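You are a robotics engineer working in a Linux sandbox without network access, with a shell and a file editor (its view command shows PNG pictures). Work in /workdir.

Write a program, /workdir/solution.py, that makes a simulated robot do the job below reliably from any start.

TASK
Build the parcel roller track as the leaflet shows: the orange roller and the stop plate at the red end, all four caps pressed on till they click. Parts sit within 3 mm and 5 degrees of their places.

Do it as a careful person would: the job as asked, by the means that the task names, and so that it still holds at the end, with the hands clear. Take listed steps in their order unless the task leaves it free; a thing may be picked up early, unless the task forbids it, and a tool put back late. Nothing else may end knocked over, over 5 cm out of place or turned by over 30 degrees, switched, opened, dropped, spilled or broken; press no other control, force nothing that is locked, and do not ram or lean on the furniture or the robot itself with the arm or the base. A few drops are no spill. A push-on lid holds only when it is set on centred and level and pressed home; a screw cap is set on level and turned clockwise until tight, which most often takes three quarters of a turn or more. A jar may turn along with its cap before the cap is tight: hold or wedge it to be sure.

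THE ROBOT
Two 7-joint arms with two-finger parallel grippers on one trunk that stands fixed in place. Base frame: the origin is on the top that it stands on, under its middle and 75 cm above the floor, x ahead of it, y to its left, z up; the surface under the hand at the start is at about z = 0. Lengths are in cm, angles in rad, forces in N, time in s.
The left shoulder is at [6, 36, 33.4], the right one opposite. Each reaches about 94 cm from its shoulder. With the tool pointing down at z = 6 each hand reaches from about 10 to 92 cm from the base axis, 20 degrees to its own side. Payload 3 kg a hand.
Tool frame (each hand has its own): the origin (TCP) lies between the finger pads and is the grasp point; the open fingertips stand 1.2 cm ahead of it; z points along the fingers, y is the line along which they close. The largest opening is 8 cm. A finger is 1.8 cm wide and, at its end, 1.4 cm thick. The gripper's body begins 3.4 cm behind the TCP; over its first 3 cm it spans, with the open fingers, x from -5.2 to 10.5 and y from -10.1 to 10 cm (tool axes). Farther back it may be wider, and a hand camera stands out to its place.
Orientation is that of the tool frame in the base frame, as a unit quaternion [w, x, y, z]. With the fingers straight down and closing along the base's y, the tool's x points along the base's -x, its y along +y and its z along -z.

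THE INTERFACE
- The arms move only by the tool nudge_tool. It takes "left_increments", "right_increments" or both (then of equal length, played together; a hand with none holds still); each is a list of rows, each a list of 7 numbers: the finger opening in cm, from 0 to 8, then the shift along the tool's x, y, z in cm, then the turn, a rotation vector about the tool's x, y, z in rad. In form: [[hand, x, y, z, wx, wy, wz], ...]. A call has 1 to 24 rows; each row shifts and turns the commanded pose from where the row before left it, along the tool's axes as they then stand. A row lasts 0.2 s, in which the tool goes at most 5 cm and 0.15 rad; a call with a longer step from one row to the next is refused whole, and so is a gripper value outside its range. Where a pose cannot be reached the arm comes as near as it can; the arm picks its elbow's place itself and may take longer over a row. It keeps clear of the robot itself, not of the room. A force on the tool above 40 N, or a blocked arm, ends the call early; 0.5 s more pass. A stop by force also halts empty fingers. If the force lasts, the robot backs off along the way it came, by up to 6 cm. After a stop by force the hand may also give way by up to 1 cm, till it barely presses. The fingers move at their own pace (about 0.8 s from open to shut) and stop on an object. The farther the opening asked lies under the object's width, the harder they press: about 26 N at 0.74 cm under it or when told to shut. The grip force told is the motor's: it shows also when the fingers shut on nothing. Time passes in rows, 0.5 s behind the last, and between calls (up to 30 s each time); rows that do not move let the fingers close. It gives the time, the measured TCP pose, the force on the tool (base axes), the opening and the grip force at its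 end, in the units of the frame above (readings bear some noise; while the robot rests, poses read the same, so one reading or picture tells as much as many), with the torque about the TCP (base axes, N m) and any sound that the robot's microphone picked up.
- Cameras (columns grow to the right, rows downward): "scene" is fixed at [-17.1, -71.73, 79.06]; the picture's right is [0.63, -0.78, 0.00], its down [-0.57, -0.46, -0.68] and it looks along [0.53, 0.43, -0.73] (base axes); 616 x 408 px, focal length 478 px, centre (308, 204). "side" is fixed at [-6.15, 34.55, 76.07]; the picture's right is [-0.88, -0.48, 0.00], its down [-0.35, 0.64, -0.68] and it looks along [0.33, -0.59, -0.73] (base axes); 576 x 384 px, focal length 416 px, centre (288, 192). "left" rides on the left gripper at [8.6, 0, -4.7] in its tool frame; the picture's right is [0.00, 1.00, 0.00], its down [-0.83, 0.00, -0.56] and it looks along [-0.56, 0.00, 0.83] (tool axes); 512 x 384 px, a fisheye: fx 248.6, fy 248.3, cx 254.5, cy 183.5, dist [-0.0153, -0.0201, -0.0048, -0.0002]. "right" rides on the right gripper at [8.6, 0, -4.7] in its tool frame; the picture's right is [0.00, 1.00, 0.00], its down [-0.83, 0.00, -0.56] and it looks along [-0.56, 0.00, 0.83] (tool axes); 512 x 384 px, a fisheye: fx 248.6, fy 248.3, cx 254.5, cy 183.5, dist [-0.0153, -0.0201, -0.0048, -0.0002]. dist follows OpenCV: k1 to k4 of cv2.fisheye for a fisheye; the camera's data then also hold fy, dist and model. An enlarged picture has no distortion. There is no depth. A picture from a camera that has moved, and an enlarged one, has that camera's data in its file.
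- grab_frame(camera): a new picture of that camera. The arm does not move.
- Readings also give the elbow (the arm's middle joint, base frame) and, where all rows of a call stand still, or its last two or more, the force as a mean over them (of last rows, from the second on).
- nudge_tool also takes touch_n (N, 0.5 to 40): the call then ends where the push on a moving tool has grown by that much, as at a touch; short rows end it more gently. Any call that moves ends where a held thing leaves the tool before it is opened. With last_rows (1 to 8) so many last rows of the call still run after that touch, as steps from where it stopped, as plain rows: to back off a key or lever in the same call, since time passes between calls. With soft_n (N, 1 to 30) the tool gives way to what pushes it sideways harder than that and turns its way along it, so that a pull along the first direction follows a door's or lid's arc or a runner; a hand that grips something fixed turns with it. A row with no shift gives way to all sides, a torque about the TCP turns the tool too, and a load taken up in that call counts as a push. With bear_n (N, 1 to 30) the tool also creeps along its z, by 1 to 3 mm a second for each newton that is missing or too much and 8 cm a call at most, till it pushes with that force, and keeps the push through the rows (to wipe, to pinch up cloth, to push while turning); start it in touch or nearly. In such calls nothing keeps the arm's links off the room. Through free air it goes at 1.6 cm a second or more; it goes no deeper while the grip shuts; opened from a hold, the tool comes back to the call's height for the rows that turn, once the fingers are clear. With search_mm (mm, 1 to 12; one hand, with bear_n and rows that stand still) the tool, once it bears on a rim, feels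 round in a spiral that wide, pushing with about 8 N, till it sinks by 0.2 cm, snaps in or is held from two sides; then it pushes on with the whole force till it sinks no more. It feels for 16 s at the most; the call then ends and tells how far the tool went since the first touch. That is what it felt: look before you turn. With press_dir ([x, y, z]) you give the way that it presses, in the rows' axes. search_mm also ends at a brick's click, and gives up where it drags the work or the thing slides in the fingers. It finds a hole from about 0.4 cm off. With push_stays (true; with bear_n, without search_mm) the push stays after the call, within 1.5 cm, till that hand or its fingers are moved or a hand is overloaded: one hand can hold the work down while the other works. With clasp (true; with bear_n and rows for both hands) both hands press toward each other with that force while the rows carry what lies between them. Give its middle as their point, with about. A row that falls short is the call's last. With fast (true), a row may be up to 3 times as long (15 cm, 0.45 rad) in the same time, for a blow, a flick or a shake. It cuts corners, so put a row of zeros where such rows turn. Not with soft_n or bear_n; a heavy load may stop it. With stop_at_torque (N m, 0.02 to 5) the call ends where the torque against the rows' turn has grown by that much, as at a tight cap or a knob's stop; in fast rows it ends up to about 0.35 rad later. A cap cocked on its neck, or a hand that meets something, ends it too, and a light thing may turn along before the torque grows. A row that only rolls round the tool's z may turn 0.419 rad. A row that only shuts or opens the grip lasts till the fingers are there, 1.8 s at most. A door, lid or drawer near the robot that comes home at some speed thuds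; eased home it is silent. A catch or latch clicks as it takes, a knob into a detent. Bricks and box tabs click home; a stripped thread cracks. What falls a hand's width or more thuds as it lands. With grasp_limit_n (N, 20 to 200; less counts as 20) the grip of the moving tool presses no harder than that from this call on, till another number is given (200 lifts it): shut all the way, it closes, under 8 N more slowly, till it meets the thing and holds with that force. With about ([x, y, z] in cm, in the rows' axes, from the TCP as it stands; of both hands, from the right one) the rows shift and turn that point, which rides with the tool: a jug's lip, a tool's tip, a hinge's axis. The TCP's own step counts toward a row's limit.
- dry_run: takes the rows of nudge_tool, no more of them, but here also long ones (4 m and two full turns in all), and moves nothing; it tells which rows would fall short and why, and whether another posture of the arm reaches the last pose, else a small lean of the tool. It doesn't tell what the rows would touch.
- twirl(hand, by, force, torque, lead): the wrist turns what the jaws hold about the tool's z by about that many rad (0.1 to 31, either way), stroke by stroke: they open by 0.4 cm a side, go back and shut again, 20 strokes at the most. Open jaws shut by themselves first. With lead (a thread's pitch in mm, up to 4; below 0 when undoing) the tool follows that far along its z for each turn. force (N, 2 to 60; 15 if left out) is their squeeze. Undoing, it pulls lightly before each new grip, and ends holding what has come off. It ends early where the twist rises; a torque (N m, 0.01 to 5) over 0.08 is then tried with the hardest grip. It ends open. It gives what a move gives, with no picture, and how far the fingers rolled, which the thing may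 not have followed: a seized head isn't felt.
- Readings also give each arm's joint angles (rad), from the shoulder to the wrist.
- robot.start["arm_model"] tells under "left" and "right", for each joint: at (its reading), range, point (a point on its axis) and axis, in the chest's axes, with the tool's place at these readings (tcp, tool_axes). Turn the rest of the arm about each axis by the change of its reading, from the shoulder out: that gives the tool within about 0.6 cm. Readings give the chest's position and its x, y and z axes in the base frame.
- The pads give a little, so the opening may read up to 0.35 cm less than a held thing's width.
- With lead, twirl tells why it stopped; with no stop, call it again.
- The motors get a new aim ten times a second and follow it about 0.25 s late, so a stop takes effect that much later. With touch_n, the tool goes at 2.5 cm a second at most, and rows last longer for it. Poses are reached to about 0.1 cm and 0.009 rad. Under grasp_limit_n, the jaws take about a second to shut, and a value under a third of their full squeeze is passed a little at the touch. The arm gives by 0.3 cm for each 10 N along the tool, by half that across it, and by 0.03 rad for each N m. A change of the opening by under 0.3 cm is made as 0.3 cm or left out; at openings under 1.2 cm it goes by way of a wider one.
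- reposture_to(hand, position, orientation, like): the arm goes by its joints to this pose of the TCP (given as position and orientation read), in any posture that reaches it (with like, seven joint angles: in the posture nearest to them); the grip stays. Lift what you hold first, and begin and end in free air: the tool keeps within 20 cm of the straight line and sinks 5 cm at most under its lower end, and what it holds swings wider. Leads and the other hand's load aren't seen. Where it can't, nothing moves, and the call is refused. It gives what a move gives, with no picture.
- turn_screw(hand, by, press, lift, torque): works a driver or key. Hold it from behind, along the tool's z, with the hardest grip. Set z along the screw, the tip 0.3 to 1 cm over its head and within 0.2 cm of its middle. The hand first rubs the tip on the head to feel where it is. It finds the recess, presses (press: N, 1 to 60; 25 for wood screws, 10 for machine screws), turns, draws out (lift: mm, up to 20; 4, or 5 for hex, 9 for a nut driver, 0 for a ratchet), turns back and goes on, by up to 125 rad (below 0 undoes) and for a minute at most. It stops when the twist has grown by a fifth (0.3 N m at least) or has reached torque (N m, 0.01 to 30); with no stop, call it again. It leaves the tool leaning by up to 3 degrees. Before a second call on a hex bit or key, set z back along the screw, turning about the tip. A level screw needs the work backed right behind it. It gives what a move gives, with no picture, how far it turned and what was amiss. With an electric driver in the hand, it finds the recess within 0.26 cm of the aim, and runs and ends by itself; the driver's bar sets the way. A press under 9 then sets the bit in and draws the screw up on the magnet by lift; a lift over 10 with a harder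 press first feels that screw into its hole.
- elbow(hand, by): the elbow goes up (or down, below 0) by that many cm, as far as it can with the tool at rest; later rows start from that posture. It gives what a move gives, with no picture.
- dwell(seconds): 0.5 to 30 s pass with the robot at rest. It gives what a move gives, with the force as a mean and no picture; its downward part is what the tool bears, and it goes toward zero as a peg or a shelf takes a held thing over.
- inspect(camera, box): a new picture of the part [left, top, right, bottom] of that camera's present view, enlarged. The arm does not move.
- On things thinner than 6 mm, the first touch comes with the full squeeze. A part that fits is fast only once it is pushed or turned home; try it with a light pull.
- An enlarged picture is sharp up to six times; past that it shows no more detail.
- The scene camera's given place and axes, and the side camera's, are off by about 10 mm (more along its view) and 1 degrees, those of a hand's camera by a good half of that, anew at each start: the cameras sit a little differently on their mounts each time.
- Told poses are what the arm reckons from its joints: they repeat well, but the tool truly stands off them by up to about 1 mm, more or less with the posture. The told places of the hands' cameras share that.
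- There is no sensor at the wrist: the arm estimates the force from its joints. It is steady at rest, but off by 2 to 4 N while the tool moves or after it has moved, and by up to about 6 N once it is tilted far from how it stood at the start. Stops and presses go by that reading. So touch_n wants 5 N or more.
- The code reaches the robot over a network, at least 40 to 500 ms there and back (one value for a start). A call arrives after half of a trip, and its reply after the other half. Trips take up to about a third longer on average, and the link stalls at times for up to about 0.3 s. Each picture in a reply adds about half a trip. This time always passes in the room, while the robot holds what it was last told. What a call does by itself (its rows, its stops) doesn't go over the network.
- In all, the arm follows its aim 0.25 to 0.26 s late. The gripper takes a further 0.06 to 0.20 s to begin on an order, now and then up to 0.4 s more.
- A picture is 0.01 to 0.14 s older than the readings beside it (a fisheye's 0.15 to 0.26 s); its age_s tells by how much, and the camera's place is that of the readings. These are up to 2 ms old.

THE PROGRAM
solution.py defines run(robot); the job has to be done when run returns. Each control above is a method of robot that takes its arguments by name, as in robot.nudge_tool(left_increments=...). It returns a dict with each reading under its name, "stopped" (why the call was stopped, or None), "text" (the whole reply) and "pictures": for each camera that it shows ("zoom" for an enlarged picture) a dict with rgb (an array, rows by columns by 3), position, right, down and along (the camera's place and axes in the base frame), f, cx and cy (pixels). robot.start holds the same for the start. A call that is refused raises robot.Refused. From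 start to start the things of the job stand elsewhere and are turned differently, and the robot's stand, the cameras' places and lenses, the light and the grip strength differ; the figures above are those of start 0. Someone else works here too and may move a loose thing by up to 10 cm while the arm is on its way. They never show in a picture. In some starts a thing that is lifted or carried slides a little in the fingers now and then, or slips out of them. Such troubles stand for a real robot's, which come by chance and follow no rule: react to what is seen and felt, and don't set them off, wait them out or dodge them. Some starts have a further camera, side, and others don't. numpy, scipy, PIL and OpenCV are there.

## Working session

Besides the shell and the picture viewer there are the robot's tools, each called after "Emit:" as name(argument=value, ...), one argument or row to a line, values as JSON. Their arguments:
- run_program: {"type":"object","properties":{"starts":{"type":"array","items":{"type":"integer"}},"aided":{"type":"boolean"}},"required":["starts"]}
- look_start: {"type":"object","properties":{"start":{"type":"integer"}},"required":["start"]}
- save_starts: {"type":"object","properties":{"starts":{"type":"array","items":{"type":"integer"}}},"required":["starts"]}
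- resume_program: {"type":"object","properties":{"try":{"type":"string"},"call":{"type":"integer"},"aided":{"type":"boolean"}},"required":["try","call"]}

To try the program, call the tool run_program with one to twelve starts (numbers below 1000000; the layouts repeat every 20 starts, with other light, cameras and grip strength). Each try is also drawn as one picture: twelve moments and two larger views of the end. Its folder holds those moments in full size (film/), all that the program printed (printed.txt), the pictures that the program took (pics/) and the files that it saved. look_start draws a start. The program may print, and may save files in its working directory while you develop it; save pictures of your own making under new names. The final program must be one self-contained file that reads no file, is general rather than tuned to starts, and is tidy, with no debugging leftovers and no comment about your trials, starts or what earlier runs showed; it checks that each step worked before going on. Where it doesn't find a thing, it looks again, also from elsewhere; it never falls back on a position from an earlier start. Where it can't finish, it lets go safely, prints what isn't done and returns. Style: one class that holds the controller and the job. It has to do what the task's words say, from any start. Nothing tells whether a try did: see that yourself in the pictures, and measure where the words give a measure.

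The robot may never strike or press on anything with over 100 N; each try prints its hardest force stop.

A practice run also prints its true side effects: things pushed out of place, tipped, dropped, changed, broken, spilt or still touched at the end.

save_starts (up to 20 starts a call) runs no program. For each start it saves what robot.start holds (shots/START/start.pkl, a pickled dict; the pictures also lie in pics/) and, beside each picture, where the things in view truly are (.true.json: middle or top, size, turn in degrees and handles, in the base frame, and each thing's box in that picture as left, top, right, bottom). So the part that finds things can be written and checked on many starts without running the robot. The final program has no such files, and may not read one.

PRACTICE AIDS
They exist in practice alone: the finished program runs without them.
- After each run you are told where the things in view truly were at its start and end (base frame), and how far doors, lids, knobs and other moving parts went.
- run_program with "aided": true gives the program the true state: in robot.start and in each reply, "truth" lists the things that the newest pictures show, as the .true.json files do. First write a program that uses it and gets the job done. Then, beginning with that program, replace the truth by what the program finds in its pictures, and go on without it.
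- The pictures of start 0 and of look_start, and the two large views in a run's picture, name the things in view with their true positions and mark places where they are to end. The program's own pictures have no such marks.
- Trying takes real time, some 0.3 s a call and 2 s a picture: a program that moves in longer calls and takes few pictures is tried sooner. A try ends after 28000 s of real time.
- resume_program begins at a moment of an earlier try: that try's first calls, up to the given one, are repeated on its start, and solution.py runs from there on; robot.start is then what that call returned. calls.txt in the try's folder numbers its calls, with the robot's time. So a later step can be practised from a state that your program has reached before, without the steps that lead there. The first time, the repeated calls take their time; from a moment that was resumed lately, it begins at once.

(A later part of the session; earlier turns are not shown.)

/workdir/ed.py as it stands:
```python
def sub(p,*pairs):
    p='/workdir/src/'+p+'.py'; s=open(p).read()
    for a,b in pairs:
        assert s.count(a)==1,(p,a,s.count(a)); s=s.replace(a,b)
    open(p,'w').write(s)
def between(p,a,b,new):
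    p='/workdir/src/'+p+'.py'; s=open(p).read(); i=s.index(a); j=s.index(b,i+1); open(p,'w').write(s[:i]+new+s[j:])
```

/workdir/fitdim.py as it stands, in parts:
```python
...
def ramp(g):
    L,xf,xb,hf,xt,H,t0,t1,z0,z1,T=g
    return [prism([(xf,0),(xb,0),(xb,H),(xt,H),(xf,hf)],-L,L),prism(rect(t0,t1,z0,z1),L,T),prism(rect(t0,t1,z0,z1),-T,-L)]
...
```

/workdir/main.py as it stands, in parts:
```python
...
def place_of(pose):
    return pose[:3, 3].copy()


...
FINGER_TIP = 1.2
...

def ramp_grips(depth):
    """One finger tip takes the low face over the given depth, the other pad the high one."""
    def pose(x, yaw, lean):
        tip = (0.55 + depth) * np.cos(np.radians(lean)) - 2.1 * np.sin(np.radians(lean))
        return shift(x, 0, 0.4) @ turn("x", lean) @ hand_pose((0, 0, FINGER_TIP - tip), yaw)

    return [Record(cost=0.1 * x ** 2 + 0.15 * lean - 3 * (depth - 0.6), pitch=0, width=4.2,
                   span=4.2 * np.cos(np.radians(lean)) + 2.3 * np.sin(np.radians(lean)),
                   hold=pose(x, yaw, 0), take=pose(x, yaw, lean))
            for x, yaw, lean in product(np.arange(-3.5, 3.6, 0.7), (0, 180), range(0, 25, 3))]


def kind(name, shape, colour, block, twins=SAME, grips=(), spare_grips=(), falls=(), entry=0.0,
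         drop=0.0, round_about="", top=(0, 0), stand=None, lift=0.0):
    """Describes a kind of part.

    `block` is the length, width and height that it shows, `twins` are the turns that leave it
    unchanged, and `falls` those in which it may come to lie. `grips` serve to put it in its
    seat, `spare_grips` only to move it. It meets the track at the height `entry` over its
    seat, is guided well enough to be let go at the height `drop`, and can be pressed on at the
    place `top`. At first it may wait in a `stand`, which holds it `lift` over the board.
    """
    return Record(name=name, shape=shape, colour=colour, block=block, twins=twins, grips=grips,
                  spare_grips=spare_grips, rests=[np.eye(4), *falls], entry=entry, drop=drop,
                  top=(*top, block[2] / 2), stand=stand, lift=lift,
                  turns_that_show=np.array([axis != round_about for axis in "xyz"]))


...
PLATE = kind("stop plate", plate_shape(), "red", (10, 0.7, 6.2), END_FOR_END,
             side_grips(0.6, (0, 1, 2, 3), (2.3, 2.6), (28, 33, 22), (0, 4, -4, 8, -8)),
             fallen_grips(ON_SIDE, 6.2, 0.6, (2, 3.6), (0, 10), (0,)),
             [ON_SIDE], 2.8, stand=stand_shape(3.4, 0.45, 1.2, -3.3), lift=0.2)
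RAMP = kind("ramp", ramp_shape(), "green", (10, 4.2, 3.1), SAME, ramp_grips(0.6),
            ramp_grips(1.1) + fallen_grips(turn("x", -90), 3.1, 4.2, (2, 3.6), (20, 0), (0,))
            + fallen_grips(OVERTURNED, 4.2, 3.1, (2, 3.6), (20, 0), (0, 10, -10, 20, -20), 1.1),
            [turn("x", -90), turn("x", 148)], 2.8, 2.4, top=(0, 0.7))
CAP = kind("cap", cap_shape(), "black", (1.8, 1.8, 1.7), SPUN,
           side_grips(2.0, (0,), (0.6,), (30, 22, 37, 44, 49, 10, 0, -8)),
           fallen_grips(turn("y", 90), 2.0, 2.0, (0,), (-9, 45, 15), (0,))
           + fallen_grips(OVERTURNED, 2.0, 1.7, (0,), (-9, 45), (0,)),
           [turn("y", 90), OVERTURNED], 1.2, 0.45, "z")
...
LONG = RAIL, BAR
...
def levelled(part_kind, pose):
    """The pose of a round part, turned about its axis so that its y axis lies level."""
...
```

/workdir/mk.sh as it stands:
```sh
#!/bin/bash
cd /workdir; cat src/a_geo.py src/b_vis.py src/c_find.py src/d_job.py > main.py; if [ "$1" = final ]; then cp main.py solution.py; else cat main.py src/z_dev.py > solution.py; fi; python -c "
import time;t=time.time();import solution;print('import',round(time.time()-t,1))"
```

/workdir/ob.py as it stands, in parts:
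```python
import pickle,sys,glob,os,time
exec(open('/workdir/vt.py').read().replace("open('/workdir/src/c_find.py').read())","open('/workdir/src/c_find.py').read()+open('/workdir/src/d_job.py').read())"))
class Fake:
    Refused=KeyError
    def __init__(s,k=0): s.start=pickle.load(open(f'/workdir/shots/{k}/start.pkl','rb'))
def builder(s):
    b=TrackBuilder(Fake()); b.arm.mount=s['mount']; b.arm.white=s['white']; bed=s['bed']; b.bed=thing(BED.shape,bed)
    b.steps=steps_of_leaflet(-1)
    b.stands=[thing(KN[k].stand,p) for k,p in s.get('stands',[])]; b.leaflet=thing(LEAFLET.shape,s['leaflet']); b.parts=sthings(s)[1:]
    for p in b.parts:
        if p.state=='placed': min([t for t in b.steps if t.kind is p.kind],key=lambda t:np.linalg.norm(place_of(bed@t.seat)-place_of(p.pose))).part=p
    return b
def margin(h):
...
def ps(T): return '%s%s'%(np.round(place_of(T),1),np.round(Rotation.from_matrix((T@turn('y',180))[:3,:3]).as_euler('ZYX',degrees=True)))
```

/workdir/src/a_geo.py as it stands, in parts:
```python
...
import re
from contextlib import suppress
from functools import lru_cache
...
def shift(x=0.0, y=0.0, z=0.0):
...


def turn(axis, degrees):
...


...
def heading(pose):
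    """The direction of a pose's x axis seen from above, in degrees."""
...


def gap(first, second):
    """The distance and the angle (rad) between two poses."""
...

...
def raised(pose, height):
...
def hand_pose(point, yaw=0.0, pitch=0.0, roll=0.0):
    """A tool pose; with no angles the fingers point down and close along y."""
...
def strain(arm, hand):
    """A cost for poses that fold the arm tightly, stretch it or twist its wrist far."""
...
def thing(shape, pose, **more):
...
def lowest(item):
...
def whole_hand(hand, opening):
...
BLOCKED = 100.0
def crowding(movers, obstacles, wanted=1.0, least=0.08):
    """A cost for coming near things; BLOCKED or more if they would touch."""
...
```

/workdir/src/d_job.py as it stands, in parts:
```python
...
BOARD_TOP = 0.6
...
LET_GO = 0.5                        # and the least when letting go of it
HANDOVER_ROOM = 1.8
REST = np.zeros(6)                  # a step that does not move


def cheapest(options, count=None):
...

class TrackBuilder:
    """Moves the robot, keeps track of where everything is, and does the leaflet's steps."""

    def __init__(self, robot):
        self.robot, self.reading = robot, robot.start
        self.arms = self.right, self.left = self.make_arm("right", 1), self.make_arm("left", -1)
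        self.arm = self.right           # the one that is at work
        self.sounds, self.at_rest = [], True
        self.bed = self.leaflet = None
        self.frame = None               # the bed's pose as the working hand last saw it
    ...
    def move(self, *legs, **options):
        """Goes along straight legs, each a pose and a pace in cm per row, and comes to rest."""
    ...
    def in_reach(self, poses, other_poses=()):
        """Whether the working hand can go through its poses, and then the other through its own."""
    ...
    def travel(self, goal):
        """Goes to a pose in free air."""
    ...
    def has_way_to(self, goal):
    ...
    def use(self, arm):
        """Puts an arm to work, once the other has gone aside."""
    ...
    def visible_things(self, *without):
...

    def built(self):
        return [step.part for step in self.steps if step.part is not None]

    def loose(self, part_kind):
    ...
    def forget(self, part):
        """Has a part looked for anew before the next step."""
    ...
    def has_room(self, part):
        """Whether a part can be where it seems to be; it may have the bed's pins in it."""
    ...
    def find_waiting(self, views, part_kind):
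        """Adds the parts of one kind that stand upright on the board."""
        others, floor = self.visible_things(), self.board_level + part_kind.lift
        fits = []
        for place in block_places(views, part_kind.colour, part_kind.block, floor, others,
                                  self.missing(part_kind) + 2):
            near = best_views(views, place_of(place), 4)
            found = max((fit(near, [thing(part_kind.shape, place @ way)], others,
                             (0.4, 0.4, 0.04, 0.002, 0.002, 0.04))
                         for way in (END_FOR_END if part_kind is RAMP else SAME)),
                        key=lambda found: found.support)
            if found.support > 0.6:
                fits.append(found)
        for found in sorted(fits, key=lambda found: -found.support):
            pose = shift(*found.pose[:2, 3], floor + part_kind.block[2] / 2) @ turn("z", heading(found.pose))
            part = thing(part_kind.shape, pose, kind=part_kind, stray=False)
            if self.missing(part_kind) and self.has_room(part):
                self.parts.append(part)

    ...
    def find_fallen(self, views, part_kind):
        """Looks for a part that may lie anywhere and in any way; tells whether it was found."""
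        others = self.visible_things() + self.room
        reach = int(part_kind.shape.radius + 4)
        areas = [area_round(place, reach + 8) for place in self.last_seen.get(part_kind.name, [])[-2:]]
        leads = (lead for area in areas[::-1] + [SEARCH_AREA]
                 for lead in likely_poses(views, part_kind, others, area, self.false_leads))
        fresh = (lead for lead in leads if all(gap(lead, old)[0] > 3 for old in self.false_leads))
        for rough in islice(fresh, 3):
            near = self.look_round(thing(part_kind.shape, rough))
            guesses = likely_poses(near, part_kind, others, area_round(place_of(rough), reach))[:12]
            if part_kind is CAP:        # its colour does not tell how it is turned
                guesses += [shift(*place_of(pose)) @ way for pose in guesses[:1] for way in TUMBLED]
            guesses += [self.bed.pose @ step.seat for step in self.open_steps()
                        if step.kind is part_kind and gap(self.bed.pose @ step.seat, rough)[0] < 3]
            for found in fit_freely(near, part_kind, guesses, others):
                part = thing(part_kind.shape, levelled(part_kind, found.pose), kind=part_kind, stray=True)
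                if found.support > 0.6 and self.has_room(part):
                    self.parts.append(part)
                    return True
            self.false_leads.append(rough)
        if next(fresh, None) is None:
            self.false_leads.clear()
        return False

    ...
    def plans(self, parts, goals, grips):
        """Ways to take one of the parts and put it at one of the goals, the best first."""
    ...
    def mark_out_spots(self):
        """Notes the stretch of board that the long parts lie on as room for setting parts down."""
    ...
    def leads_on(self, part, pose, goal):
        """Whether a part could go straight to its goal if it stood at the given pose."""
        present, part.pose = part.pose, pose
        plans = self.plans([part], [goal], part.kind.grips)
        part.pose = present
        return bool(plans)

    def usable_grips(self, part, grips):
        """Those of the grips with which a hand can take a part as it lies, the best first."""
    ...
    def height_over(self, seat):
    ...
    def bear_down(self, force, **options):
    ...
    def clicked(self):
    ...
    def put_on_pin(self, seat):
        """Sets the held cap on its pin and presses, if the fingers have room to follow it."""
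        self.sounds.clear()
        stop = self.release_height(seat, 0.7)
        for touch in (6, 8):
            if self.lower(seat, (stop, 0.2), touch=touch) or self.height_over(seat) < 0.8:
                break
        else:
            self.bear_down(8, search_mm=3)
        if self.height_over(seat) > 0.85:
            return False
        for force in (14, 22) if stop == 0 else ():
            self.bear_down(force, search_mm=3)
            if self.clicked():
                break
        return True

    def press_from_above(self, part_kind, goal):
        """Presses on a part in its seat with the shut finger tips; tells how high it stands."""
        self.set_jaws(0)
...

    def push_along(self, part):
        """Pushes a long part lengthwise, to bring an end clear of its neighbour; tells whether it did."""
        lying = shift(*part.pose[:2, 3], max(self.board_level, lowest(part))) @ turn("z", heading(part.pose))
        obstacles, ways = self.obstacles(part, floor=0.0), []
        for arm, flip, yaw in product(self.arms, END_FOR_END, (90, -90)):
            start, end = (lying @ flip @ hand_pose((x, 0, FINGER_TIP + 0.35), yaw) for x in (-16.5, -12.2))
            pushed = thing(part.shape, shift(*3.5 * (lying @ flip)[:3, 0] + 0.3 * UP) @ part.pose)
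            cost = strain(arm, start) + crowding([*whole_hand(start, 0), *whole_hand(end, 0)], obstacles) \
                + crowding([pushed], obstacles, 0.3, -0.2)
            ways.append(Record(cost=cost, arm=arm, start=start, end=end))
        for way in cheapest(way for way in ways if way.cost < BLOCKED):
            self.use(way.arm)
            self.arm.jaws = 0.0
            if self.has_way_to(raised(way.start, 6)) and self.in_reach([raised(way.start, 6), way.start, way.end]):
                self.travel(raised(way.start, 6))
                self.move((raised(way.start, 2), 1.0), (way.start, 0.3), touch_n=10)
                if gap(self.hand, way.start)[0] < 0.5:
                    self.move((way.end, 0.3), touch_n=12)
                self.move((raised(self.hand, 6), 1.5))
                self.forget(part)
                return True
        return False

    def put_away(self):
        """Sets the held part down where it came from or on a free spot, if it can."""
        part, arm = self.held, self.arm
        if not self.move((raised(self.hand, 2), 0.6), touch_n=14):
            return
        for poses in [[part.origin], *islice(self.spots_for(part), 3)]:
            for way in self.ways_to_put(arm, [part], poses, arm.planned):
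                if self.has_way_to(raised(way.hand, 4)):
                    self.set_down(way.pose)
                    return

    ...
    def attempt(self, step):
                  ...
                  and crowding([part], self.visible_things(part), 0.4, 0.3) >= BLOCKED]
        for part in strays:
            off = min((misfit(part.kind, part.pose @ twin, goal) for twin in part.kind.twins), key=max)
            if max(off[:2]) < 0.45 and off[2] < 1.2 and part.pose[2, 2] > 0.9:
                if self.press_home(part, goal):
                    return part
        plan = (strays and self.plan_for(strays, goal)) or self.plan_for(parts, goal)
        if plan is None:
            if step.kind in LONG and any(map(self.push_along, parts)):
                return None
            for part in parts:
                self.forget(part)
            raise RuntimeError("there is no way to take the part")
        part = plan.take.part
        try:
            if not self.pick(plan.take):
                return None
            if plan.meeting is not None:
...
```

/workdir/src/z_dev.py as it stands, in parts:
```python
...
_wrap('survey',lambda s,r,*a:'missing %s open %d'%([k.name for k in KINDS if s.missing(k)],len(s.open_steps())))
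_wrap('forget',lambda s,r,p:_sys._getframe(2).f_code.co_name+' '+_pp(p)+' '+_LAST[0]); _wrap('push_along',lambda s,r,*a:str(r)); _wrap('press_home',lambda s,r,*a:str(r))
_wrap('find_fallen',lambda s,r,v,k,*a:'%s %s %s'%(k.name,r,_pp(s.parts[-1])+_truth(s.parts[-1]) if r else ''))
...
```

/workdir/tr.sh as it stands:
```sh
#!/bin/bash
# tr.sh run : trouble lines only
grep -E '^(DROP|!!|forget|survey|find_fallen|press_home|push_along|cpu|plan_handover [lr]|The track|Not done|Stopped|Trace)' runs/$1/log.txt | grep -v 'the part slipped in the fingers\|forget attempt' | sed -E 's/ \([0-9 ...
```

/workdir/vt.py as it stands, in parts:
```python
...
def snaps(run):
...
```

```bash
cd /workdir && cat > e1.py <<'EOF'
from ed import *
between('c_find','def ramp_grips(depth):','def kind(','''def ramp_grips(depth):
    """One finger tip takes the low face over the given depth, the other pad the high one.

    A leaning hand reaches deeper, since the low side sinks as the ramp lines up with the pads.
    """
    def pose(x, yaw, lean):
        sine, cosine = np.sin(np.radians(lean)), np.cos(np.radians(lean))
        tip = (0.55 + min(depth + 3.3 * sine, 1.25 - 2 * sine)) * cosine - 2.1 * sine
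        return shift(x, 0, 0.4) @ turn("x", lean) @ hand_pose((0, 0, FINGER_TIP - tip), yaw)

    return [Record(cost=0.1 * x ** 2 + 0.03 * lean ** 2 - 3 * (depth - 0.6), pitch=0, width=4.2,
                   span=4.2 + 0.033 * lean, hold=pose(x, yaw, 0), take=pose(x, yaw, lean))
            for x, yaw, lean in product(np.arange(-3.5, 3.6, 0.7), (0, 180), (0, 3, 5, 7, 9))]


''')
sub('d_job',
('''HANDOVER_ROOM = 1.8
''','''HANDOVER_ROOM = 1.8
RUN_UP = 0.6                        # between a finger and the part that it is to push
'''),
('''class TrackBuilder:
''','''def pushes(part):
    """Ways to push a part: its direction and distance, and poses and openings of the hand for that.

    Long parts go lengthwise before the shut fingers. The ramp goes before one finger of the open
    hand, which keeps the palm far from what stands behind the ramp.
    """
    base = shift(*part.pose[:2, 3], max(BOARD_TOP, lowest(part))) @ turn("z", heading(part.pose))
    sides, distances, stances = [], [3.5], [(0, 0.0)]
    if part.kind in LONG:
        sides = [(base @ turn("z", angle), 15.7, 0.35) for angle in (90, -90)]
    elif part.kind is RAMP and part.pose[2, 2] > 0.99:
        sides = [(base, 2.1, 2.1), (base @ turn("z", 180), 2.1, 0.8)]
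        distances, stances = [3, 2, 1], list(product(range(0, 22, 3), (8.0, 6.7, 5.5)))
    for (frame, behind, height), distance in product(sides, distances):
        tip = frame @ shift(0, behind + RUN_UP, height)
        yield -frame[:3, 1], distance, [
            (tip @ turn("x", lean) @ hand_pose((0, -opening / 2, FINGER_TIP), yaw), opening)
            for (lean, opening), yaw in product(stances, (0, 180))]


class TrackBuilder:
'''),
('''                part = thing(part_kind.shape, levelled(part_kind, found.pose), kind=part_kind, stray=True)
                if found.support > 0.6 and self.has_room(part):
''','''                part = thing(part_kind.shape, levelled(part_kind, found.pose), kind=part_kind, stray=True)
                flat = self.on_board(part_kind, part.pose)
                if part_kind is RAMP and part.pose[2, 2] > 0.998 and -0.2 < part.pose[2, 3] - flat[2, 3] < 0.6:
                    part.pose = flat
                if found.support > 0.6 and self.has_room(part):
'''),
('''            pose = shift(*found.pose[:2, 3], floor + part_kind.block[2] / 2) @ turn("z", heading(found.pose))
            part = thing(part_kind.shape, pose, kind=part_kind, stray=False)
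''','''            part = thing(part_kind.shape, self.on_board(part_kind, found.pose), kind=part_kind, stray=False)
'''),
('''    def built(self):
''','''    def on_board(self, part_kind, pose):
        """The pose of a part that stands upright on the board, in its stand if it has one."""
        height = self.board_level + part_kind.lift + part_kind.block[2] / 2
        return shift(*pose[:2, 3], height) @ turn("z", heading(pose))

    def built(self):
'''),
('''                break
        else:
            self.bear_down(8, search_mm=3)
        if self.height_over(seat) > 0.85:
            return False
        for force in (14, 22) if stop == 0 else ():
            self.bear_down(force, search_mm=3)
            if self.clicked():
                break
        return True
''','''                break
        if self.height_over(seat) > 0.85:
            return False
        for force in (14, 22):
            if stop == 0 and not self.clicked():
                self.bear_down(force, search_mm=3)
        return True
'''),
('''            if step.kind in LONG and any(map(self.push_along, parts)):
''','''            if any(self.push_aside(part, goal) for part in parts):
'''))
between('d_job','    def push_along(self, part):','    def put_away(self):','''    def push_aside(self, part, goal):
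        """Pushes a part that lies too near another thing to be taken; tells whether it did."""
        obstacles, others, ways = self.obstacles(part), self.visible_things(part) + self.room, []
        for direction, distance, hands in pushes(part):
            pushed = thing(part.shape, shift(*distance * direction) @ part.pose)
            cost = crowding([pushed], others, 0.3, -0.2) - 0.2 * distance
            cost += 5 * (cost < BLOCKED - 1 and not self.leads_on(part, pushed.pose, goal))
            for start, opening in hands if cost < BLOCKED - 1 else ():
                end = shift(*(distance + RUN_UP) * direction) @ start
                crowded = crowding(whole_hand(start, opening) + whole_hand(end, opening), obstacles)
                ways += [Record(cost=cost + crowded + strain(arm, start), arm=arm, opening=opening,
                                start=start, end=end) for arm in self.arms if crowded < BLOCKED]
        for way in cheapest(ways, 12):
            above = raised(way.start, 6)
            self.use(way.arm)
            self.arm.jaws = way.opening
            if self.has_way_to(above) and self.in_reach([above, way.start, way.end]):
                self.travel(above)
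                self.move((raised(way.start, 2), 1.0), (way.start, 0.3), touch_n=10)
                if gap(self.hand, way.start)[0] < 0.5:
                    self.move((way.end, 0.3), touch_n=12)
                self.move((raised(self.hand, 6), 1.5))
                self.forget(part)
                return True
        return False

''')
EOF
python e1.py && sed -i "s/'push_along'/'push_aside'/" src/z_dev.py && sed -i 's/push_along/push_aside/' tr.sh && cat src/drops.py mkd.sh && grep -n "def heading" -A4 src/a_geo.py && grep -n "def hand_pose" -A6 src/a_geo.py && ./mk.sh
```

```text
def _scenario(b):
    rng=np.random.default_rng(int(abs(b.robot.start['right_position'][0])*1000)+SALT)
    todo=KINDS_TO_DROP(rng); print('drops',todo)      # (kind, caller, fraction)
    orig=b.nudge
    def nudge(steps,**o):
        who=_sys._getframe(2).f_code.co_name
        hit=[t for t in todo if b.held is not None and t[0]==b.held.kind.name][:1]
        if hit and hit[0][1]==who and len(steps)>3:
            todo.remove(hit[0]); name,_,share=hit[0]; cut=max(0,int((len(steps)-3)*share)); arm=b.arm
            r=rows(arm,steps[:cut+2][-24:]); 
            if cut+2>24: orig(steps[:cut+2-24])
            for row in r[arm.side+'_increments'][-3:]: row[0]=min(8,b.opening+0.6)
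            b.take_reading(b.robot.nudge_tool(**r,**o)); print('DROP',who,_pp(b.held))
            orig([REST]); raise RuntimeError("the part slipped in the fingers")
        return orig(steps,**o)
    b.nudge=nudge
    if PUSH:
        plan_for=b.plan_for; state=[0]
        def pf(parts,goal):
            if parts[0].kind is BAR and state[0]==0: state[0]=1; return None
            if parts[0].kind is BAR and state[0]==1:
                state[0]=2; part=[p for p in parts if p.stray][0]; keep=b.usable_grips
                b.usable_grips=lambda p,g:keep(p,[x for x in g if abs(x.hold[0,3])>12.5]); r=b.plan_regrip(part,goal); b.usable_grips=keep; return r
            return plan_for(parts,goal)
        b.plan_for=pf
    b.build()
#!/bin/bash
# mkd.sh salt 'python expr of rng' : dev build with injected drops
cd /workdir; ./mk.sh >/dev/null; python - "$1" "$2" "$3" <<'P'
import sys
s=open('solution.py').read().replace('#SCENARIO','PUSH=%s\nSALT=%s\nKINDS_TO_DROP=lambda rng:%s\n'%(sys.argv[3] or 0,sys.argv[1],sys.argv[2])+open('src/drops.py').read()); open('solution.py','w').write(s)
P
python -c "import solution;print('ok')"
57:def heading(pose):
58-    """The direction of a pose's x axis seen from above, in degrees."""
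59-    return np.degrees(np.arctan2(pose[1, 0], pose[0, 0]))
60-
61-
77:def hand_pose(point, yaw=0.0, pitch=0.0, roll=0.0):
78-    """A tool pose; with no angles the fingers point down and close along y."""
79-    return shift(*point) @ turn("z", yaw) @ turn("y", pitch) @ turn("x", roll) @ turn("y", 180)
80-
81-
82-def steps_along(poses):
83-    return [step_of(inverse(a) @ b) for a, b in zip(poses, poses[1:])]
import 0.8
```

```bash
cd /workdir && cat > e1.py <<'EOF'
from ed import *
sub('d_job',
('''            cost = crowding([pushed], others, 0.3, -0.2) - 0.2 * distance
            cost += 5 * (cost < BLOCKED - 1 and not self.leads_on(part, pushed.pose, goal))
            for start, opening in hands if cost < BLOCKED - 1 else ():
''','''            if crowding([pushed], others, 0.3, -0.2) >= BLOCKED:
                continue
            cost = 5 * (not self.leads_on(part, pushed.pose, goal)) - 0.5 * distance
            for start, opening in hands:
'''))
EOF
python e1.py; ./mk.sh; cat > t32.py <<'EOF'
exec(open('/workdir/ob.py').read())
run='031_start38'
S=snaps(run); s=[s for s in S.values() if s['why']=='pick' and s['n']>295][0]; b=builder(s); b.mark_out_spots()
ramp=[p for p in b.parts if p.kind is RAMP][0]; p0=ramp.pose.copy(); goal=b.bed.pose@[t for t in b.steps if t.kind is RAMP][0].seat
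print([ (p.kind.name,np.round(place_of(p.pose),1)) for p in b.parts if p.kind in (CAP,PLATE)])
b.use=lambda arm:setattr(b,'arm',arm); b.has_way_to=lambda g:True
class Done(Exception): pass
def ir(poses): print('   push',b.arm.side,b.arm.jaws,ps(poses[1]),ps(poses[2])); raise Done
b.in_reach=ir
for dx,dy,yaw in ((0,0,0),(.3,0,0),(.7,0,0),(1,-6,0),(2,0,0),(2,6,0),(3,6,0),(3,0,10),(2,-6,-20),(1,6,180),(2,6,180)):
    ramp.pose=shift(dx,dy)@p0@turn('z',yaw); t=time.time(); P=b.plans([ramp],[goal],RAMP.grips)
    print(dx,dy,yaw,len(P),*( (round(P[0].cost,1),ps(P[0].take.hand)) if P else ()),round(time.time()-t,1))
    if not P:
        t=time.time()
        try: print('   ',b.push_aside(ramp,goal))
        except Done: pass
        print('    t',round(time.time()-t,1))
EOF
python t32.py
```

```text
import 0.7
[('stop plate', array([ 40.4, -13.6,   3.9])), ('cap', array([ 34.8, -32.6,   1.4])), ('cap', array([ 34.9, -15.5,   1.4])), ('cap', array([ 34.9, -10. ,   1.4])), ('cap', array([ 34.1, -40.1,   1.4]))]
0 0 0 16 10.3 [ 39.2 -29.5   2.5][90.  0. -5.] 0.7
0.3 0 0 28 12.4 [ 39.5 -29.5   2.4][90. -0. -7.] 0.7
0.7 0 0 32 13.2 [ 39.9 -29.5   2.6][90.  0. -9.] 0.8
1 -6 0 0 0.4
    False
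    t 1.5
2 0 0 0 0.6
    False
    t 2.5
2 6 0 0 0.6
   push right 8.0 [ 39.8 -27.    3.5][90. -0. -6.] [ 37.2 -27.    3.5][90. -0. -6.]
    t 4.3
3 6 0 0 0.4
    False
    t 2.7
3 0 10 0 0.3
    False
    t 2.1
2 -6 -20 0 0.2
    False
    t 1.8
1 6 180 0 0.6
   push right 8.0 [ 38.8 -27.    2.4][90. -0. -3.] [ 37.2 -27.    2.4][90. -0. -3.]
    t 2.7
2 6 180 0 0.6
    False
    t 2.6
```

```bash
cd /workdir && cat > e1.py <<'EOF'
from ed import *
between('d_job','def pushes(part):','class TrackBuilder:','''def pushes(part):
    """Ways to push a part with the shut fingers: direction, distance, and poses to start from."""
    base = shift(*part.pose[:2, 3], max(BOARD_TOP, lowest(part))) @ turn("z", heading(part.pose))
    sides = []
    if part.kind in LONG:
        sides = [(base @ turn("z", angle), 14.3, 0.35) for angle in (90, -90)]
    elif part.kind is RAMP and part.pose[2, 2] > 0.99:
        sides = [(base, 2.1, 1.9), (base @ turn("z", 180), 2.1, 0.4)]
    for (frame, behind, height), distance in product(sides, (3.5, 2.8, 2, 1.2)):
        tip = frame @ shift(0, behind + RUN_UP, height)
        yield -frame[:3, 1], distance, [
            tip @ turn("x", lean) @ hand_pose((0, finger, FINGER_TIP), yaw)
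            for lean in (0, 10, 20) for yaw, finger in ((0, 1.4), (180, 1.4), (90, 0.9), (270, 0.9))]


''')
between('d_job','    def push_aside(self, part, goal):','            if self.has_way_to(above) and self.in_reach([above, way.start','''    def push_aside(self, part, goal):
        """Pushes a part that lies too near another thing to be taken; tells whether it did."""
        obstacles, others, ways = self.obstacles(part), self.visible_things(part) + self.room, []
        for direction, distance, starts in pushes(part):
            pushed = thing(part.shape, shift(*distance * direction) @ part.pose)
            if crowding([pushed], others, 0.3, -0.2) >= BLOCKED:
                continue
            cost = 5 * (not self.leads_on(part, pushed.pose, goal)) - 0.5 * distance
            for start in starts:
                end = shift(*(distance + RUN_UP) * direction) @ start
                crowded = crowding(whole_hand(start, 0), [part, *obstacles]) + crowding(whole_hand(end, 0), obstacles)
                ways += [Record(cost=cost + crowded + strain(arm, start), arm=arm, start=start, end=end)
                         for arm in self.arms if crowded < BLOCKED]
        for way in cheapest(ways, 12):
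            above = raised(way.start, 6)
            self.use(way.arm)
            self.arm.jaws = 0.0
''')
EOF
python e1.py; ./mk.sh; sed -i 's/^def ir(poses): print(.*$/def ir(poses): print("   push",b.arm.side,ps(poses[1]),ps(poses[2])); raise Done/; s/(2,6,180))/(2,6,180),(4,6,0))/' t32.py; python t32.py
```

```text
import 0.7
[('stop plate', array([ 40.4, -13.6,   3.9])), ('cap', array([ 34.8, -32.6,   1.4])), ('cap', array([ 34.9, -15.5,   1.4])), ('cap', array([ 34.9, -10. ,   1.4])), ('cap', array([ 34.1, -40.1,   1.4]))]
0 0 0 16 10.3 [ 39.2 -29.5   2.5][90.  0. -5.] 0.7
0.3 0 0 28 12.4 [ 39.5 -29.5   2.4][90. -0. -7.] 0.8
0.7 0 0 32 13.2 [ 39.9 -29.5   2.6][90.  0. -9.] 0.8
1 -6 0 0 0.4
   push right [ 43.8 -39.1   3.7][-0. -0.  0.] [ 41.2 -39.    3.7][-0. -0.  0.]
    t 1.3
2 0 0 0 0.6
   push right [ 44.6 -33.1   3.8][ -0. -10.   0.] [ 41.2 -33.    3.8][ -0. -10.   0.]
    t 2.3
2 6 0 0 0.5
   push right [ 44.6 -27.1   3.8][ -0. -10.   0.] [ 40.5 -27.    3.8][ -0. -10.   0.]
    t 5.9
3 6 0 0 0.3
   push right [ 45.6 -27.1   3.8][ -0. -10.   0.] [ 41.5 -27.    3.8][ -0. -10.   0.]
    t 3.8
3 0 10 0 0.3
   push right [ 45.3 -32.5   3.9][ 10. -20.   0.] [ 42.7 -33.    3.9][ 10. -20.   0.]
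    t 2.4
2 -6 -20 0 0.2
   push right [ 44.4 -40.2   3.8][-20. -10.   0.] [ 41.9 -39.3   3.8][-20. -10.   0.]
    t 1.5
1 6 180 0 0.6
   push right [ 36.1 -27.    3.7][90. -0.  0.] [ 37.9 -27.    3.7][90. -0.  0.]
    t 2.9
2 6 180 0 0.6
   push right [ 37.1 -27.    3.7][90. -0.  0.] [ 38.9 -27.    3.7][90. -0.  0.]
    t 3.8
4 6 0 0 0.2
    False
    t 2.9
```

```bash
cd /workdir && sed -n 1,40p src/a_geo.py && cat > e1.py <<'EOF'
from ed import *
sub('d_job',
('''        obstacles, others, ways = self.obstacles(part), self.visible_things(part) + self.room, []
        for direction, distance, starts in pushes(part):
            pushed = thing(part.shape, shift(*distance * direction) @ part.pose)
            if crowding([pushed], others, 0.3, -0.2) >= BLOCKED:
                continue
            cost = 5 * (not self.leads_on(part, pushed.pose, goal)) - 0.5 * distance
''','''        obstacles, caps, ways = self.obstacles(part), self.loose(CAP), []
        for direction, distance, starts in pushes(part):
            with supposing(part, shift(*distance * direction) @ part.pose):
                if crowding([part], self.visible_things(part, *caps) + self.room, 0.3, -0.2) >= BLOCKED:
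                    continue
                cost = min(3, crowding([part], caps)) - 0.5 * distance      # a cap gives way
                cost += 12 * (not self.usable_grips(part, part.kind.grips + part.kind.spare_grips))
'''),
('def push_aside(self, part, goal):','def push_aside(self, part):'),
('if any(self.push_aside(part, goal) for part in parts):','if any(map(self.push_aside, parts)):'),
('''        present, part.pose = part.pose, pose
        plans = self.plans([part], [goal], part.kind.grips)
        part.pose = present
        return bool(plans)
''','''        with supposing(part, pose):
            return bool(self.plans([part], [goal], part.kind.grips))
'''),
('''def pushes(part):
''','''@contextmanager
def supposing(part, pose):
    """Lets plans be made as if a part stood at another pose."""
    present, part.pose = part.pose, pose
    yield
    part.pose = present


def pushes(part):
'''))
sub('a_geo',('from contextlib import suppress','from contextlib import contextmanager, suppress'))
EOF
python e1.py; ./mk.sh; sed -i 's/b.push_aside(ramp,goal)/b.push_aside(ramp)/' t32.py; python t32.py
```

```text
"""Builds the parcel roller track with both arms and their hand cameras.

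Every part has a small model made of convex pieces. A part is found by its colour and then
located by fitting the model's edges to the pictures. The same models serve to choose grips
and paths that keep the hand clear. Lengths are in cm and poses are 4 x 4 matrices.
"""
import re
from contextlib import suppress
from functools import lru_cache
from itertools import combinations, islice, product
from types import SimpleNamespace as Record

import cv2
import numpy as np
from scipy.ndimage import map_coordinates
from scipy.optimize import least_squares
from scipy.spatial import ConvexHull
from scipy.spatial.transform import Rotation


# ---------------------------------------------------------------------------------- poses

def motion(step):
    """The pose for a shift and a rotation vector, given as six numbers."""
    pose = np.eye(4)
    pose[:3, 3] = step[:3]
    pose[:3, :3] = Rotation.from_rotvec(step[3:6]).as_matrix()
    return pose


def step_of(pose):
    return np.r_[pose[:3, 3], Rotation.from_matrix(pose[:3, :3]).as_rotvec()]


def shift(x=0.0, y=0.0, z=0.0):
    pose = np.eye(4)
    pose[:3, 3] = x, y, z
    return pose


import 0.8
[('stop plate', array([ 40.4, -13.6,   3.9])), ('cap', array([ 34.8, -32.6,   1.4])), ('cap', array([ 34.9, -15.5,   1.4])), ('cap', array([ 34.9, -10. ,   1.4])), ('cap', array([ 34.1, -40.1,   1.4]))]
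0 0 0 16 10.3 [ 39.2 -29.5   2.5][90.  0. -5.] 0.6
0.3 0 0 28 12.4 [ 39.5 -29.5   2.4][90. -0. -7.] 0.7
0.7 0 0 32 13.2 [ 39.9 -29.5   2.6][90.  0. -9.] 0.7
1 -6 0 0 0.3
   push right [ 43.8 -39.1   3.7][-0. -0.  0.] [ 41.2 -39.    3.7][-0. -0.  0.]
    t 3.0
2 0 0 0 0.5
   push right [ 44.6 -33.1   3.8][ -0. -10.   0.] [ 42.  -33.    3.8][ -0. -10.   0.]
    t 4.8
2 6 0 0 0.5
   push right [ 44.6 -27.1   3.8][ -0. -10.   0.] [ 41.2 -27.    3.8][ -0. -10.   0.]
    t 8.1
3 6 0 0 0.4
   push right [ 45.6 -27.1   3.8][ -0. -10.   0.] [ 41.5 -27.    3.8][ -0. -10.   0.]
    t 6.2
3 0 10 0 0.3
   push right [ 45.3 -32.5   3.9][ 10. -20.   0.] [ 42.7 -33.    3.9][ 10. -20.   0.]
    t 4.6
2 -6 -20 0 0.2
   push right [ 44.4 -40.2   3.8][-20. -10.   0.] [ 41.9 -39.3   3.8][-20. -10.   0.]
    t 3.4
1 6 180 0 0.6
   push right [ 36.1 -27.    3.7][90. -0.  0.] [ 37.9 -27.    3.7][90. -0.  0.]
    t 8.8
2 6 180 0 0.6
   push right [ 37.1 -27.    3.7][90. -0.  0.] [ 38.9 -27.    3.7][90. -0.  0.]
    t 5.8
4 6 0 0 0.2
    False
    t 5.4
```

```bash
cd /workdir && cat >> t32.py <<'EOF'
EOF
sed 's/^for dx,dy,yaw in .*$/for dx,dy,yaw in ():/' t32.py > t33.py; cat >> t33.py <<'EOF'
for T in (shift(1,6)@p0@turn('z',180),shift(4,6)@p0):
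  ramp.pose=T; print(ps(T))
  for d,dist,starts in pushes(ramp):
    with supposing(ramp,shift(*dist*d)@ramp.pose): u=len(b.usable_grips(ramp,RAMP.grips+RAMP.spare_grips)); c=crowding([ramp], b.visible_things(ramp, *b.loose(CAP)) + b.room, 0.3, -0.2)
    print(np.round(d,1),dist,u,c,[ (round(crowding(whole_hand(s,0),[ramp]),1),round(crowding(whole_hand(s,0),b.obstacles(ramp)),1)) for s in starts[2::4]+starts[3::4]])
EOF
python t33.py
```

```text
[('stop plate', array([ 40.4, -13.6,   3.9])), ('cap', array([ 34.8, -32.6,   1.4])), ('cap', array([ 34.9, -15.5,   1.4])), ('cap', array([ 34.9, -10. ,   1.4])), ('cap', array([ 34.1, -40.1,   1.4]))]
[ 40.2 -27.    2.1][ -90.    0. -180.]
[ 1. -0. -0.] 3.5 0 3.359606181362121 [(np.float64(0.3), 0.0), (np.float64(0.8), np.float64(0.7)), (np.float64(1.4), 100.0), (np.float64(0.3), 0.0), (np.float64(0.8), np.float64(0.3)), (np.float64(1.4), 100.0)]
[ 1. -0. -0.] 2.8 0 0.0 [(np.float64(0.3), 0.0), (np.float64(0.8), np.float64(0.7)), (np.float64(1.4), 100.0), (np.float64(0.3), 0.0), (np.float64(0.8), np.float64(0.3)), (np.float64(1.4), 100.0)]
[ 1. -0. -0.] 2 0 0.0 [(np.float64(0.3), 0.0), (np.float64(0.8), np.float64(0.7)), (np.float64(1.4), 100.0), (np.float64(0.3), 0.0), (np.float64(0.8), np.float64(0.3)), (np.float64(1.4), 100.0)]
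[ 1. -0. -0.] 1.2 0 0.0 [(np.float64(0.3), 0.0), (np.float64(0.8), np.float64(0.7)), (np.float64(1.4), 100.0), (np.float64(0.3), 0.0), (np.float64(0.8), np.float64(0.3)), (np.float64(1.4), 100.0)]
[-1.  0. -0.] 3.5 220 0.0 [(np.float64(0.3), np.float64(1.7)), (np.float64(0.7), 100.0), (np.float64(1.8), 100.0), (np.float64(0.3), 100.0), (np.float64(0.7), 100.0), (np.float64(1.2), 100.0)]
[-1.  0. -0.] 2.8 168 0.0 [(np.float64(0.3), np.float64(1.7)), (np.float64(0.7), 100.0), (np.float64(1.8), 100.0), (np.float64(0.3), 100.0), (np.float64(0.7), 100.0), (np.float64(1.2), 100.0)]
[-1.  0. -0.] 2 26 0.0 [(np.float64(0.3), np.float64(1.7)), (np.float64(0.7), 100.0), (np.float64(1.8), 100.0), (np.float64(0.3), 100.0), (np.float64(0.7), 100.0), (np.float64(1.2), 100.0)]
[-1.  0. -0.] 1.2 0 0.0 [(np.float64(0.3), np.float64(1.7)), (np.float64(0.7), 100.0), (np.float64(1.8), 100.0), (np.float64(0.3), 100.0), (np.float64(0.7), 100.0), (np.float64(1.2), 100.0)]
[ 43.2 -27.    2.1][ 90.   0. 180.]
[-1.  0. -0.] 3.5 26 0.0 [(np.float64(0.3), 100.0), (np.float64(0.8), 100.0), (np.float64(1.4), 100.0), (np.float64(0.3), 100.0), (np.float64(0.8), 100.0), (np.float64(1.4), 100.0)]
[-1.  0. -0.] 2.8 0 0.0 [(np.float64(0.3), 100.0), (np.float64(0.8), 100.0), (np.float64(1.4), 100.0), (np.float64(0.3), 100.0), (np.float64(0.8), 100.0), (np.float64(1.4), 100.0)]
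[-1.  0. -0.] 2 0 0.0 [(np.float64(0.3), 100.0), (np.float64(0.8), 100.0), (np.float64(1.4), 100.0), (np.float64(0.3), 100.0), (np.float64(0.8), 100.0), (np.float64(1.4), 100.0)]
[-1.  0. -0.] 1.2 0 0.0 [(np.float64(0.3), 100.0), (np.float64(0.8), 100.0), (np.float64(1.4), 100.0), (np.float64(0.3), 100.0), (np.float64(0.8), 100.0), (np.float64(1.4), 100.0)]
[ 1. -0. -0.] 3.5 0 5.391130782603751 [(np.float64(0.3), 100.0), (np.float64(0.7), 100.0), (np.float64(1.8), 100.0), (np.float64(0.3), 100.0), (np.float64(0.7), 100.0), (np.float64(1.2), 100.0)]
[ 1. -0. -0.] 2.8 0 100.0 [(np.float64(0.3), 100.0), (np.float64(0.7), 100.0), (np.float64(1.8), 100.0), (np.float64(0.3), 100.0), (np.float64(0.7), 100.0), (np.float64(1.2), 100.0)]
[ 1. -0. -0.] 2 0 100.0 [(np.float64(0.3), 100.0), (np.float64(0.7), 100.0), (np.float64(1.8), 100.0), (np.float64(0.3), 100.0), (np.float64(0.7), 100.0), (np.float64(1.2), 100.0)]
[ 1. -0. -0.] 1.2 0 5.5327788383787 [(np.float64(0.3), 100.0), (np.float64(0.7), 100.0), (np.float64(1.8), 100.0), (np.float64(0.3), 100.0), (np.float64(0.7), 100.0), (np.float64(1.2), 100.0)]
```

Emit:
run_program(
  starts=[38,7,32,22],
  aided=true,
)

```text
start 38: the program ran to its end; ended at 1068 s after 701 calls; force stops 1, the hardest at 68 N; side effects: none; picture: runs/032_start38/film.png
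truly, at the start (base frame, cm): slotted rail middle [29.8, -4.0, 2.0], turned 0.0 degrees; yellow guide bar middle [32.4, 7.4, 1.7], turned -174.0 degrees; slotted rail middle [29.8, 1.2, 2.0], turned 0.0 degrees; yellow guide bar middle [29.8, 11.6, 1.7], turned 0.0 degrees; blue roller middle [22.4, -45.6, 2.1], turned -90.0 degrees; blue roller middle [22.4, -58.6, 2.1], turned -90.0 degrees; blue roller middle [37.2, -45.6, 2.1], turned -90.0 degrees; blue roller middle [37.2, -52.1, 2.1], turned -90.0 degrees; orange brake roller middle [22.4, -52.1, 2.1], turned -90.0 degrees; red stop plate middle [40.3, -13.5, 3.9], turned 0.0 degrees; green ramp middle [39.2, -33.0, 2.2], turned 0.0 degrees; push cap middle [34.8, -10.0, 1.5], turned -90.0 degrees; push cap middle [34.8, -15.5, 1.5], turned -90.0 degrees; push cap middle [34.8, -32.5, 1.5], turned -90.0 degrees; push cap middle [34.1, -40.1, 1.5], turned 41.0 degrees; track leaflet middle [55.2, -24.0, 13.3], turned -90.0 degrees
truly, at the end (base frame, cm): slotted rail middle [17.7, -24.0, 2.8], turned -90.0 degrees; yellow guide bar middle [17.7, -24.0, 5.3], turned -90.0 degrees; slotted rail middle [29.5, -24.0, 2.8], turned -90.0 degrees; yellow guide bar middle [29.5, -24.0, 5.3], turned -90.0 degrees; blue roller middle [23.6, -15.4, 3.3], turned -90.0 degrees; blue roller middle [23.6, -24.1, 3.3], turned -90.0 degrees; blue roller middle [23.6, -19.8, 3.3], turned -90.0 degrees; blue roller middle [23.6, -28.4, 3.3], turned -90.0 degrees; orange brake roller middle [23.6, -32.7, 3.3], turned -90.0 degrees; red stop plate middle [23.8, -35.6, 4.5], turned -90.0 degrees; green ramp middle [23.6, -11.3, 3.0], turned -90.0 degrees; push cap middle [17.8, -37.4, 7.3], turned -172.0 degrees; push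 cap middle [17.8, -10.6, 7.3], turned -20.0 degrees; push cap middle [29.4, -37.4, 7.3], turned -122.0 degrees; push cap middle [29.4, -10.6, 7.3], turned 119.0 degrees; washcloth middle [23.0, -79.8, 2.2], its own corners [[21.9, -84.6, 0.3], [29.1, -75.8, 0.3], [19.6, -77.7, 3.9], [13.7, -86.8, 0.3]], 28% lying open
done 15 /15 pick #369 the part is no longer where it was 0.05/-171;

start 7: the program ran to its end; ended at 870 s after 612 calls; force stops 0; side effects: none; picture: runs/032_start7/film.png
truly, at the start (base frame, cm): slotted rail middle [29.8, -4.0, 2.0], turned 0.0 degrees; yellow guide bar middle [29.8, 6.4, 1.7], turned 0.0 degrees; slotted rail middle [29.8, 1.2, 2.0], turned 0.0 degrees; yellow guide bar middle [29.8, 11.6, 1.7], turned 0.0 degrees; blue roller middle [22.4, -45.6, 2.1], turned -90.0 degrees; blue roller middle [22.4, -58.6, 2.1], turned -90.0 degrees; blue roller middle [37.2, -45.6, 2.1], turned -90.0 degrees; blue roller middle [37.2, -52.1, 2.1], turned -90.0 degrees; orange brake roller middle [22.4, -52.1, 2.1], turned -90.0 degrees; red stop plate middle [40.3, -13.5, 3.9], turned 0.0 degrees; green ramp middle [41.6, -27.9, 2.2], turned 6.0 degrees; push cap middle [37.5, -9.7, 1.5], turned 93.0 degrees; push cap middle [36.0, -19.3, 1.5], turned -54.0 degrees; push cap middle [34.8, -32.5, 1.5], turned -90.0 degrees; push cap middle [34.8, -38.0, 1.5], turned -90.0 degrees; track leaflet middle [55.2, -24.0, 13.3], turned -90.0 degrees
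truly, at the end (base frame, cm): slotted rail middle [17.8, -24.0, 2.8], turned -90.0 degrees; yellow guide bar middle [17.8, -24.0, 5.3], turned 90.0 degrees; slotted rail middle [29.5, -23.9, 2.8], turned -90.0 degrees; yellow guide bar middle [29.5, -23.9, 5.3], turned -90.0 degrees; blue roller middle [23.6, -15.4, 3.3], turned -90.0 degrees; blue roller middle [23.6, -19.7, 3.3], turned -90.0 degrees; blue roller middle [23.7, -28.3, 3.3], turned -90.0 degrees; blue roller middle [23.7, -24.0, 3.3], turned -90.0 degrees; orange brake roller middle [23.6, -32.6, 3.3], turned -90.0 degrees; red stop plate middle [23.7, -35.6, 4.5], turned -89.0 degrees; green ramp middle [23.7, -11.3, 3.0], turned -90.0 degrees; push cap middle [29.5, -37.4, 7.3], turned 63.0 degrees; push cap middle [17.8, -10.6, 7.3], turned 14.0 degrees; push cap middle [29.4, -10.6, 7.3], turned -20.0 degrees; push cap middle [17.9, -37.4, 7.3], turned -39.0 degrees; washcloth middle [23.0, -79.8, 2.2], its own corners [[21.9, -84.6, 0.3], [29.1, -75.8, 0.3], [19.6, -77.7, 3.9], [13.7, -86.8, 0.3]], 28% lying open
done 15 /15

start 32: the program ran to its end; ended at 891 s after 599 calls; force stops 0; side effects: none; picture: runs/032_start32/film.png
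truly, at the start (base frame, cm): slotted rail middle [29.8, -4.0, 2.0], turned 0.0 degrees; yellow guide bar middle [29.8, 6.4, 1.7], turned 0.0 degrees; slotted rail middle [29.8, 1.2, 2.0], turned 0.0 degrees; yellow guide bar middle [29.8, 11.6, 1.7], turned 0.0 degrees; blue roller middle [22.4, -45.6, 2.1], turned -90.0 degrees; blue roller middle [22.4, -58.6, 2.1], turned -90.0 degrees; blue roller middle [37.2, -45.6, 2.1], turned -90.0 degrees; blue roller middle [37.2, -52.1, 2.1], turned -90.0 degrees; orange brake roller middle [22.4, -52.1, 2.1], turned -90.0 degrees; red stop plate middle [40.3, -13.5, 3.9], turned 0.0 degrees; green ramp middle [39.2, -33.0, 2.2], turned 0.0 degrees; push cap middle [35.9, -12.4, 1.5], turned -156.0 degrees; push cap middle [35.4, -18.5, 1.5], turned -4.0 degrees; push cap middle [34.8, -32.5, 1.5], turned -90.0 degrees; push cap middle [34.8, -38.0, 1.5], turned -90.0 degrees; track leaflet middle [55.2, -24.0, 13.3], turned -90.0 degrees
truly, at the end (base frame, cm): slotted rail middle [17.7, -24.1, 2.8], turned -90.0 degrees; yellow guide bar middle [17.7, -23.9, 5.3], turned 90.0 degrees; slotted rail middle [29.5, -24.0, 2.8], turned -90.0 degrees; yellow guide bar middle [29.5, -24.0, 5.3], turned -90.0 degrees; blue roller middle [23.5, -15.4, 3.3], turned -90.0 degrees; blue roller middle [23.6, -19.7, 3.3], turned -90.0 degrees; blue roller middle [23.7, -24.1, 3.3], turned -90.0 degrees; blue roller middle [23.6, -28.3, 3.3], turned -90.0 degrees; orange brake roller middle [23.6, -32.6, 3.3], turned -90.0 degrees; red stop plate middle [23.7, -35.6, 4.5], turned -90.0 degrees; green ramp middle [23.6, -11.3, 3.0], turned -90.0 degrees; push cap middle [17.8, -37.4, 7.3], turned 134.0 degrees; push cap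 middle [17.8, -10.6, 7.3], turned 65.0 degrees; push cap middle [29.4, -37.4, 7.3], turned -130.0 degrees; push cap middle [29.4, -10.6, 7.3], turned 0.0 degrees; washcloth middle [23.0, -79.8, 2.2], its own corners [[21.9, -84.6, 0.3], [29.1, -75.8, 0.3], [19.6, -77.7, 3.9], [13.7, -86.8, 0.3]], 28% lying open
done 15 /15 pick #400 the part is no longer where it was 0.00/-185;

start 22: the program ran to its end; ended at 1242 s after 894 calls; force stops 0; side effects: none; picture: runs/032_start22/film.png
truly, at the start (base frame, cm): slotted rail middle [29.8, -4.0, 2.0], turned 0.0 degrees; yellow guide bar middle [29.8, 6.4, 1.7], turned 0.0 degrees; slotted rail middle [29.8, 1.2, 2.0], turned 0.0 degrees; yellow guide bar middle [29.8, 11.6, 1.7], turned 0.0 degrees; blue roller middle [22.4, -45.6, 2.1], turned -90.0 degrees; blue roller middle [22.4, -58.6, 2.1], turned -90.0 degrees; blue roller middle [37.2, -45.6, 2.1], turned -90.0 degrees; blue roller middle [37.2, -52.1, 2.1], turned -90.0 degrees; orange brake roller middle [22.4, -52.1, 2.1], turned -90.0 degrees; red stop plate middle [40.3, -13.5, 3.9], turned 0.0 degrees; green ramp middle [39.2, -33.0, 2.2], turned 0.0 degrees; push cap middle [36.7, -8.8, 1.5], turned 163.0 degrees; push cap middle [36.8, -15.5, 1.5], turned 1.0 degrees; push cap middle [34.1, -29.8, 1.5], turned 69.0 degrees; push cap middle [34.8, -38.0, 1.5], turned -90.0 degrees; track leaflet middle [55.2, -24.0, 13.3], turned -90.0 degrees
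truly, at the end (base frame, cm): slotted rail middle [17.8, -24.1, 2.8], turned -90.0 degrees; yellow guide bar middle [17.7, -24.1, 5.3], turned 90.0 degrees; slotted rail middle [29.5, -24.1, 2.8], turned 90.0 degrees; yellow guide bar middle [29.5, -24.0, 5.3], turned -90.0 degrees; blue roller middle [23.7, -15.5, 3.3], turned -90.0 degrees; blue roller middle [23.7, -19.8, 3.3], turned -90.0 degrees; blue roller middle [23.7, -24.1, 3.3], turned -90.0 degrees; blue roller middle [23.7, -28.5, 3.3], turned -90.0 degrees; orange brake roller middle [23.5, -32.7, 3.3], turned -90.0 degrees; red stop plate middle [23.6, -35.7, 4.5], turned -90.0 degrees; green ramp middle [23.7, -11.4, 3.0], turned -90.0 degrees; push cap middle [17.8, -10.7, 7.3], turned -97.0 degrees; push cap middle [35.1, -6.5, 1.5], turned 14.0 degrees; push cap middle [34.1, -29.9, 1.5], turned 69.0 degrees; push cap middle [17.8, -37.5, 7.3], turned -11.0 degrees; washcloth middle [23.0, -79.8, 2.2], its own corners [[21.9, -84.6, 0.3], [29.1, -75.8, 0.3], [19.6, -77.7, 3.9], [13.7, -86.8, 0.3]], 28% lying open
done 12 /15 travel #98 the part slipped in the fingers; close_on #539 the part is not between the fingers; attempt #583 there is no way to take the part; attempt #611 there is no way to take the part; attempt #639 there is no way to take the part; attempt #667 there is no way to take the part; attempt #695 there is no way to take the part; attempt #723 there is no way to take the part;
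```

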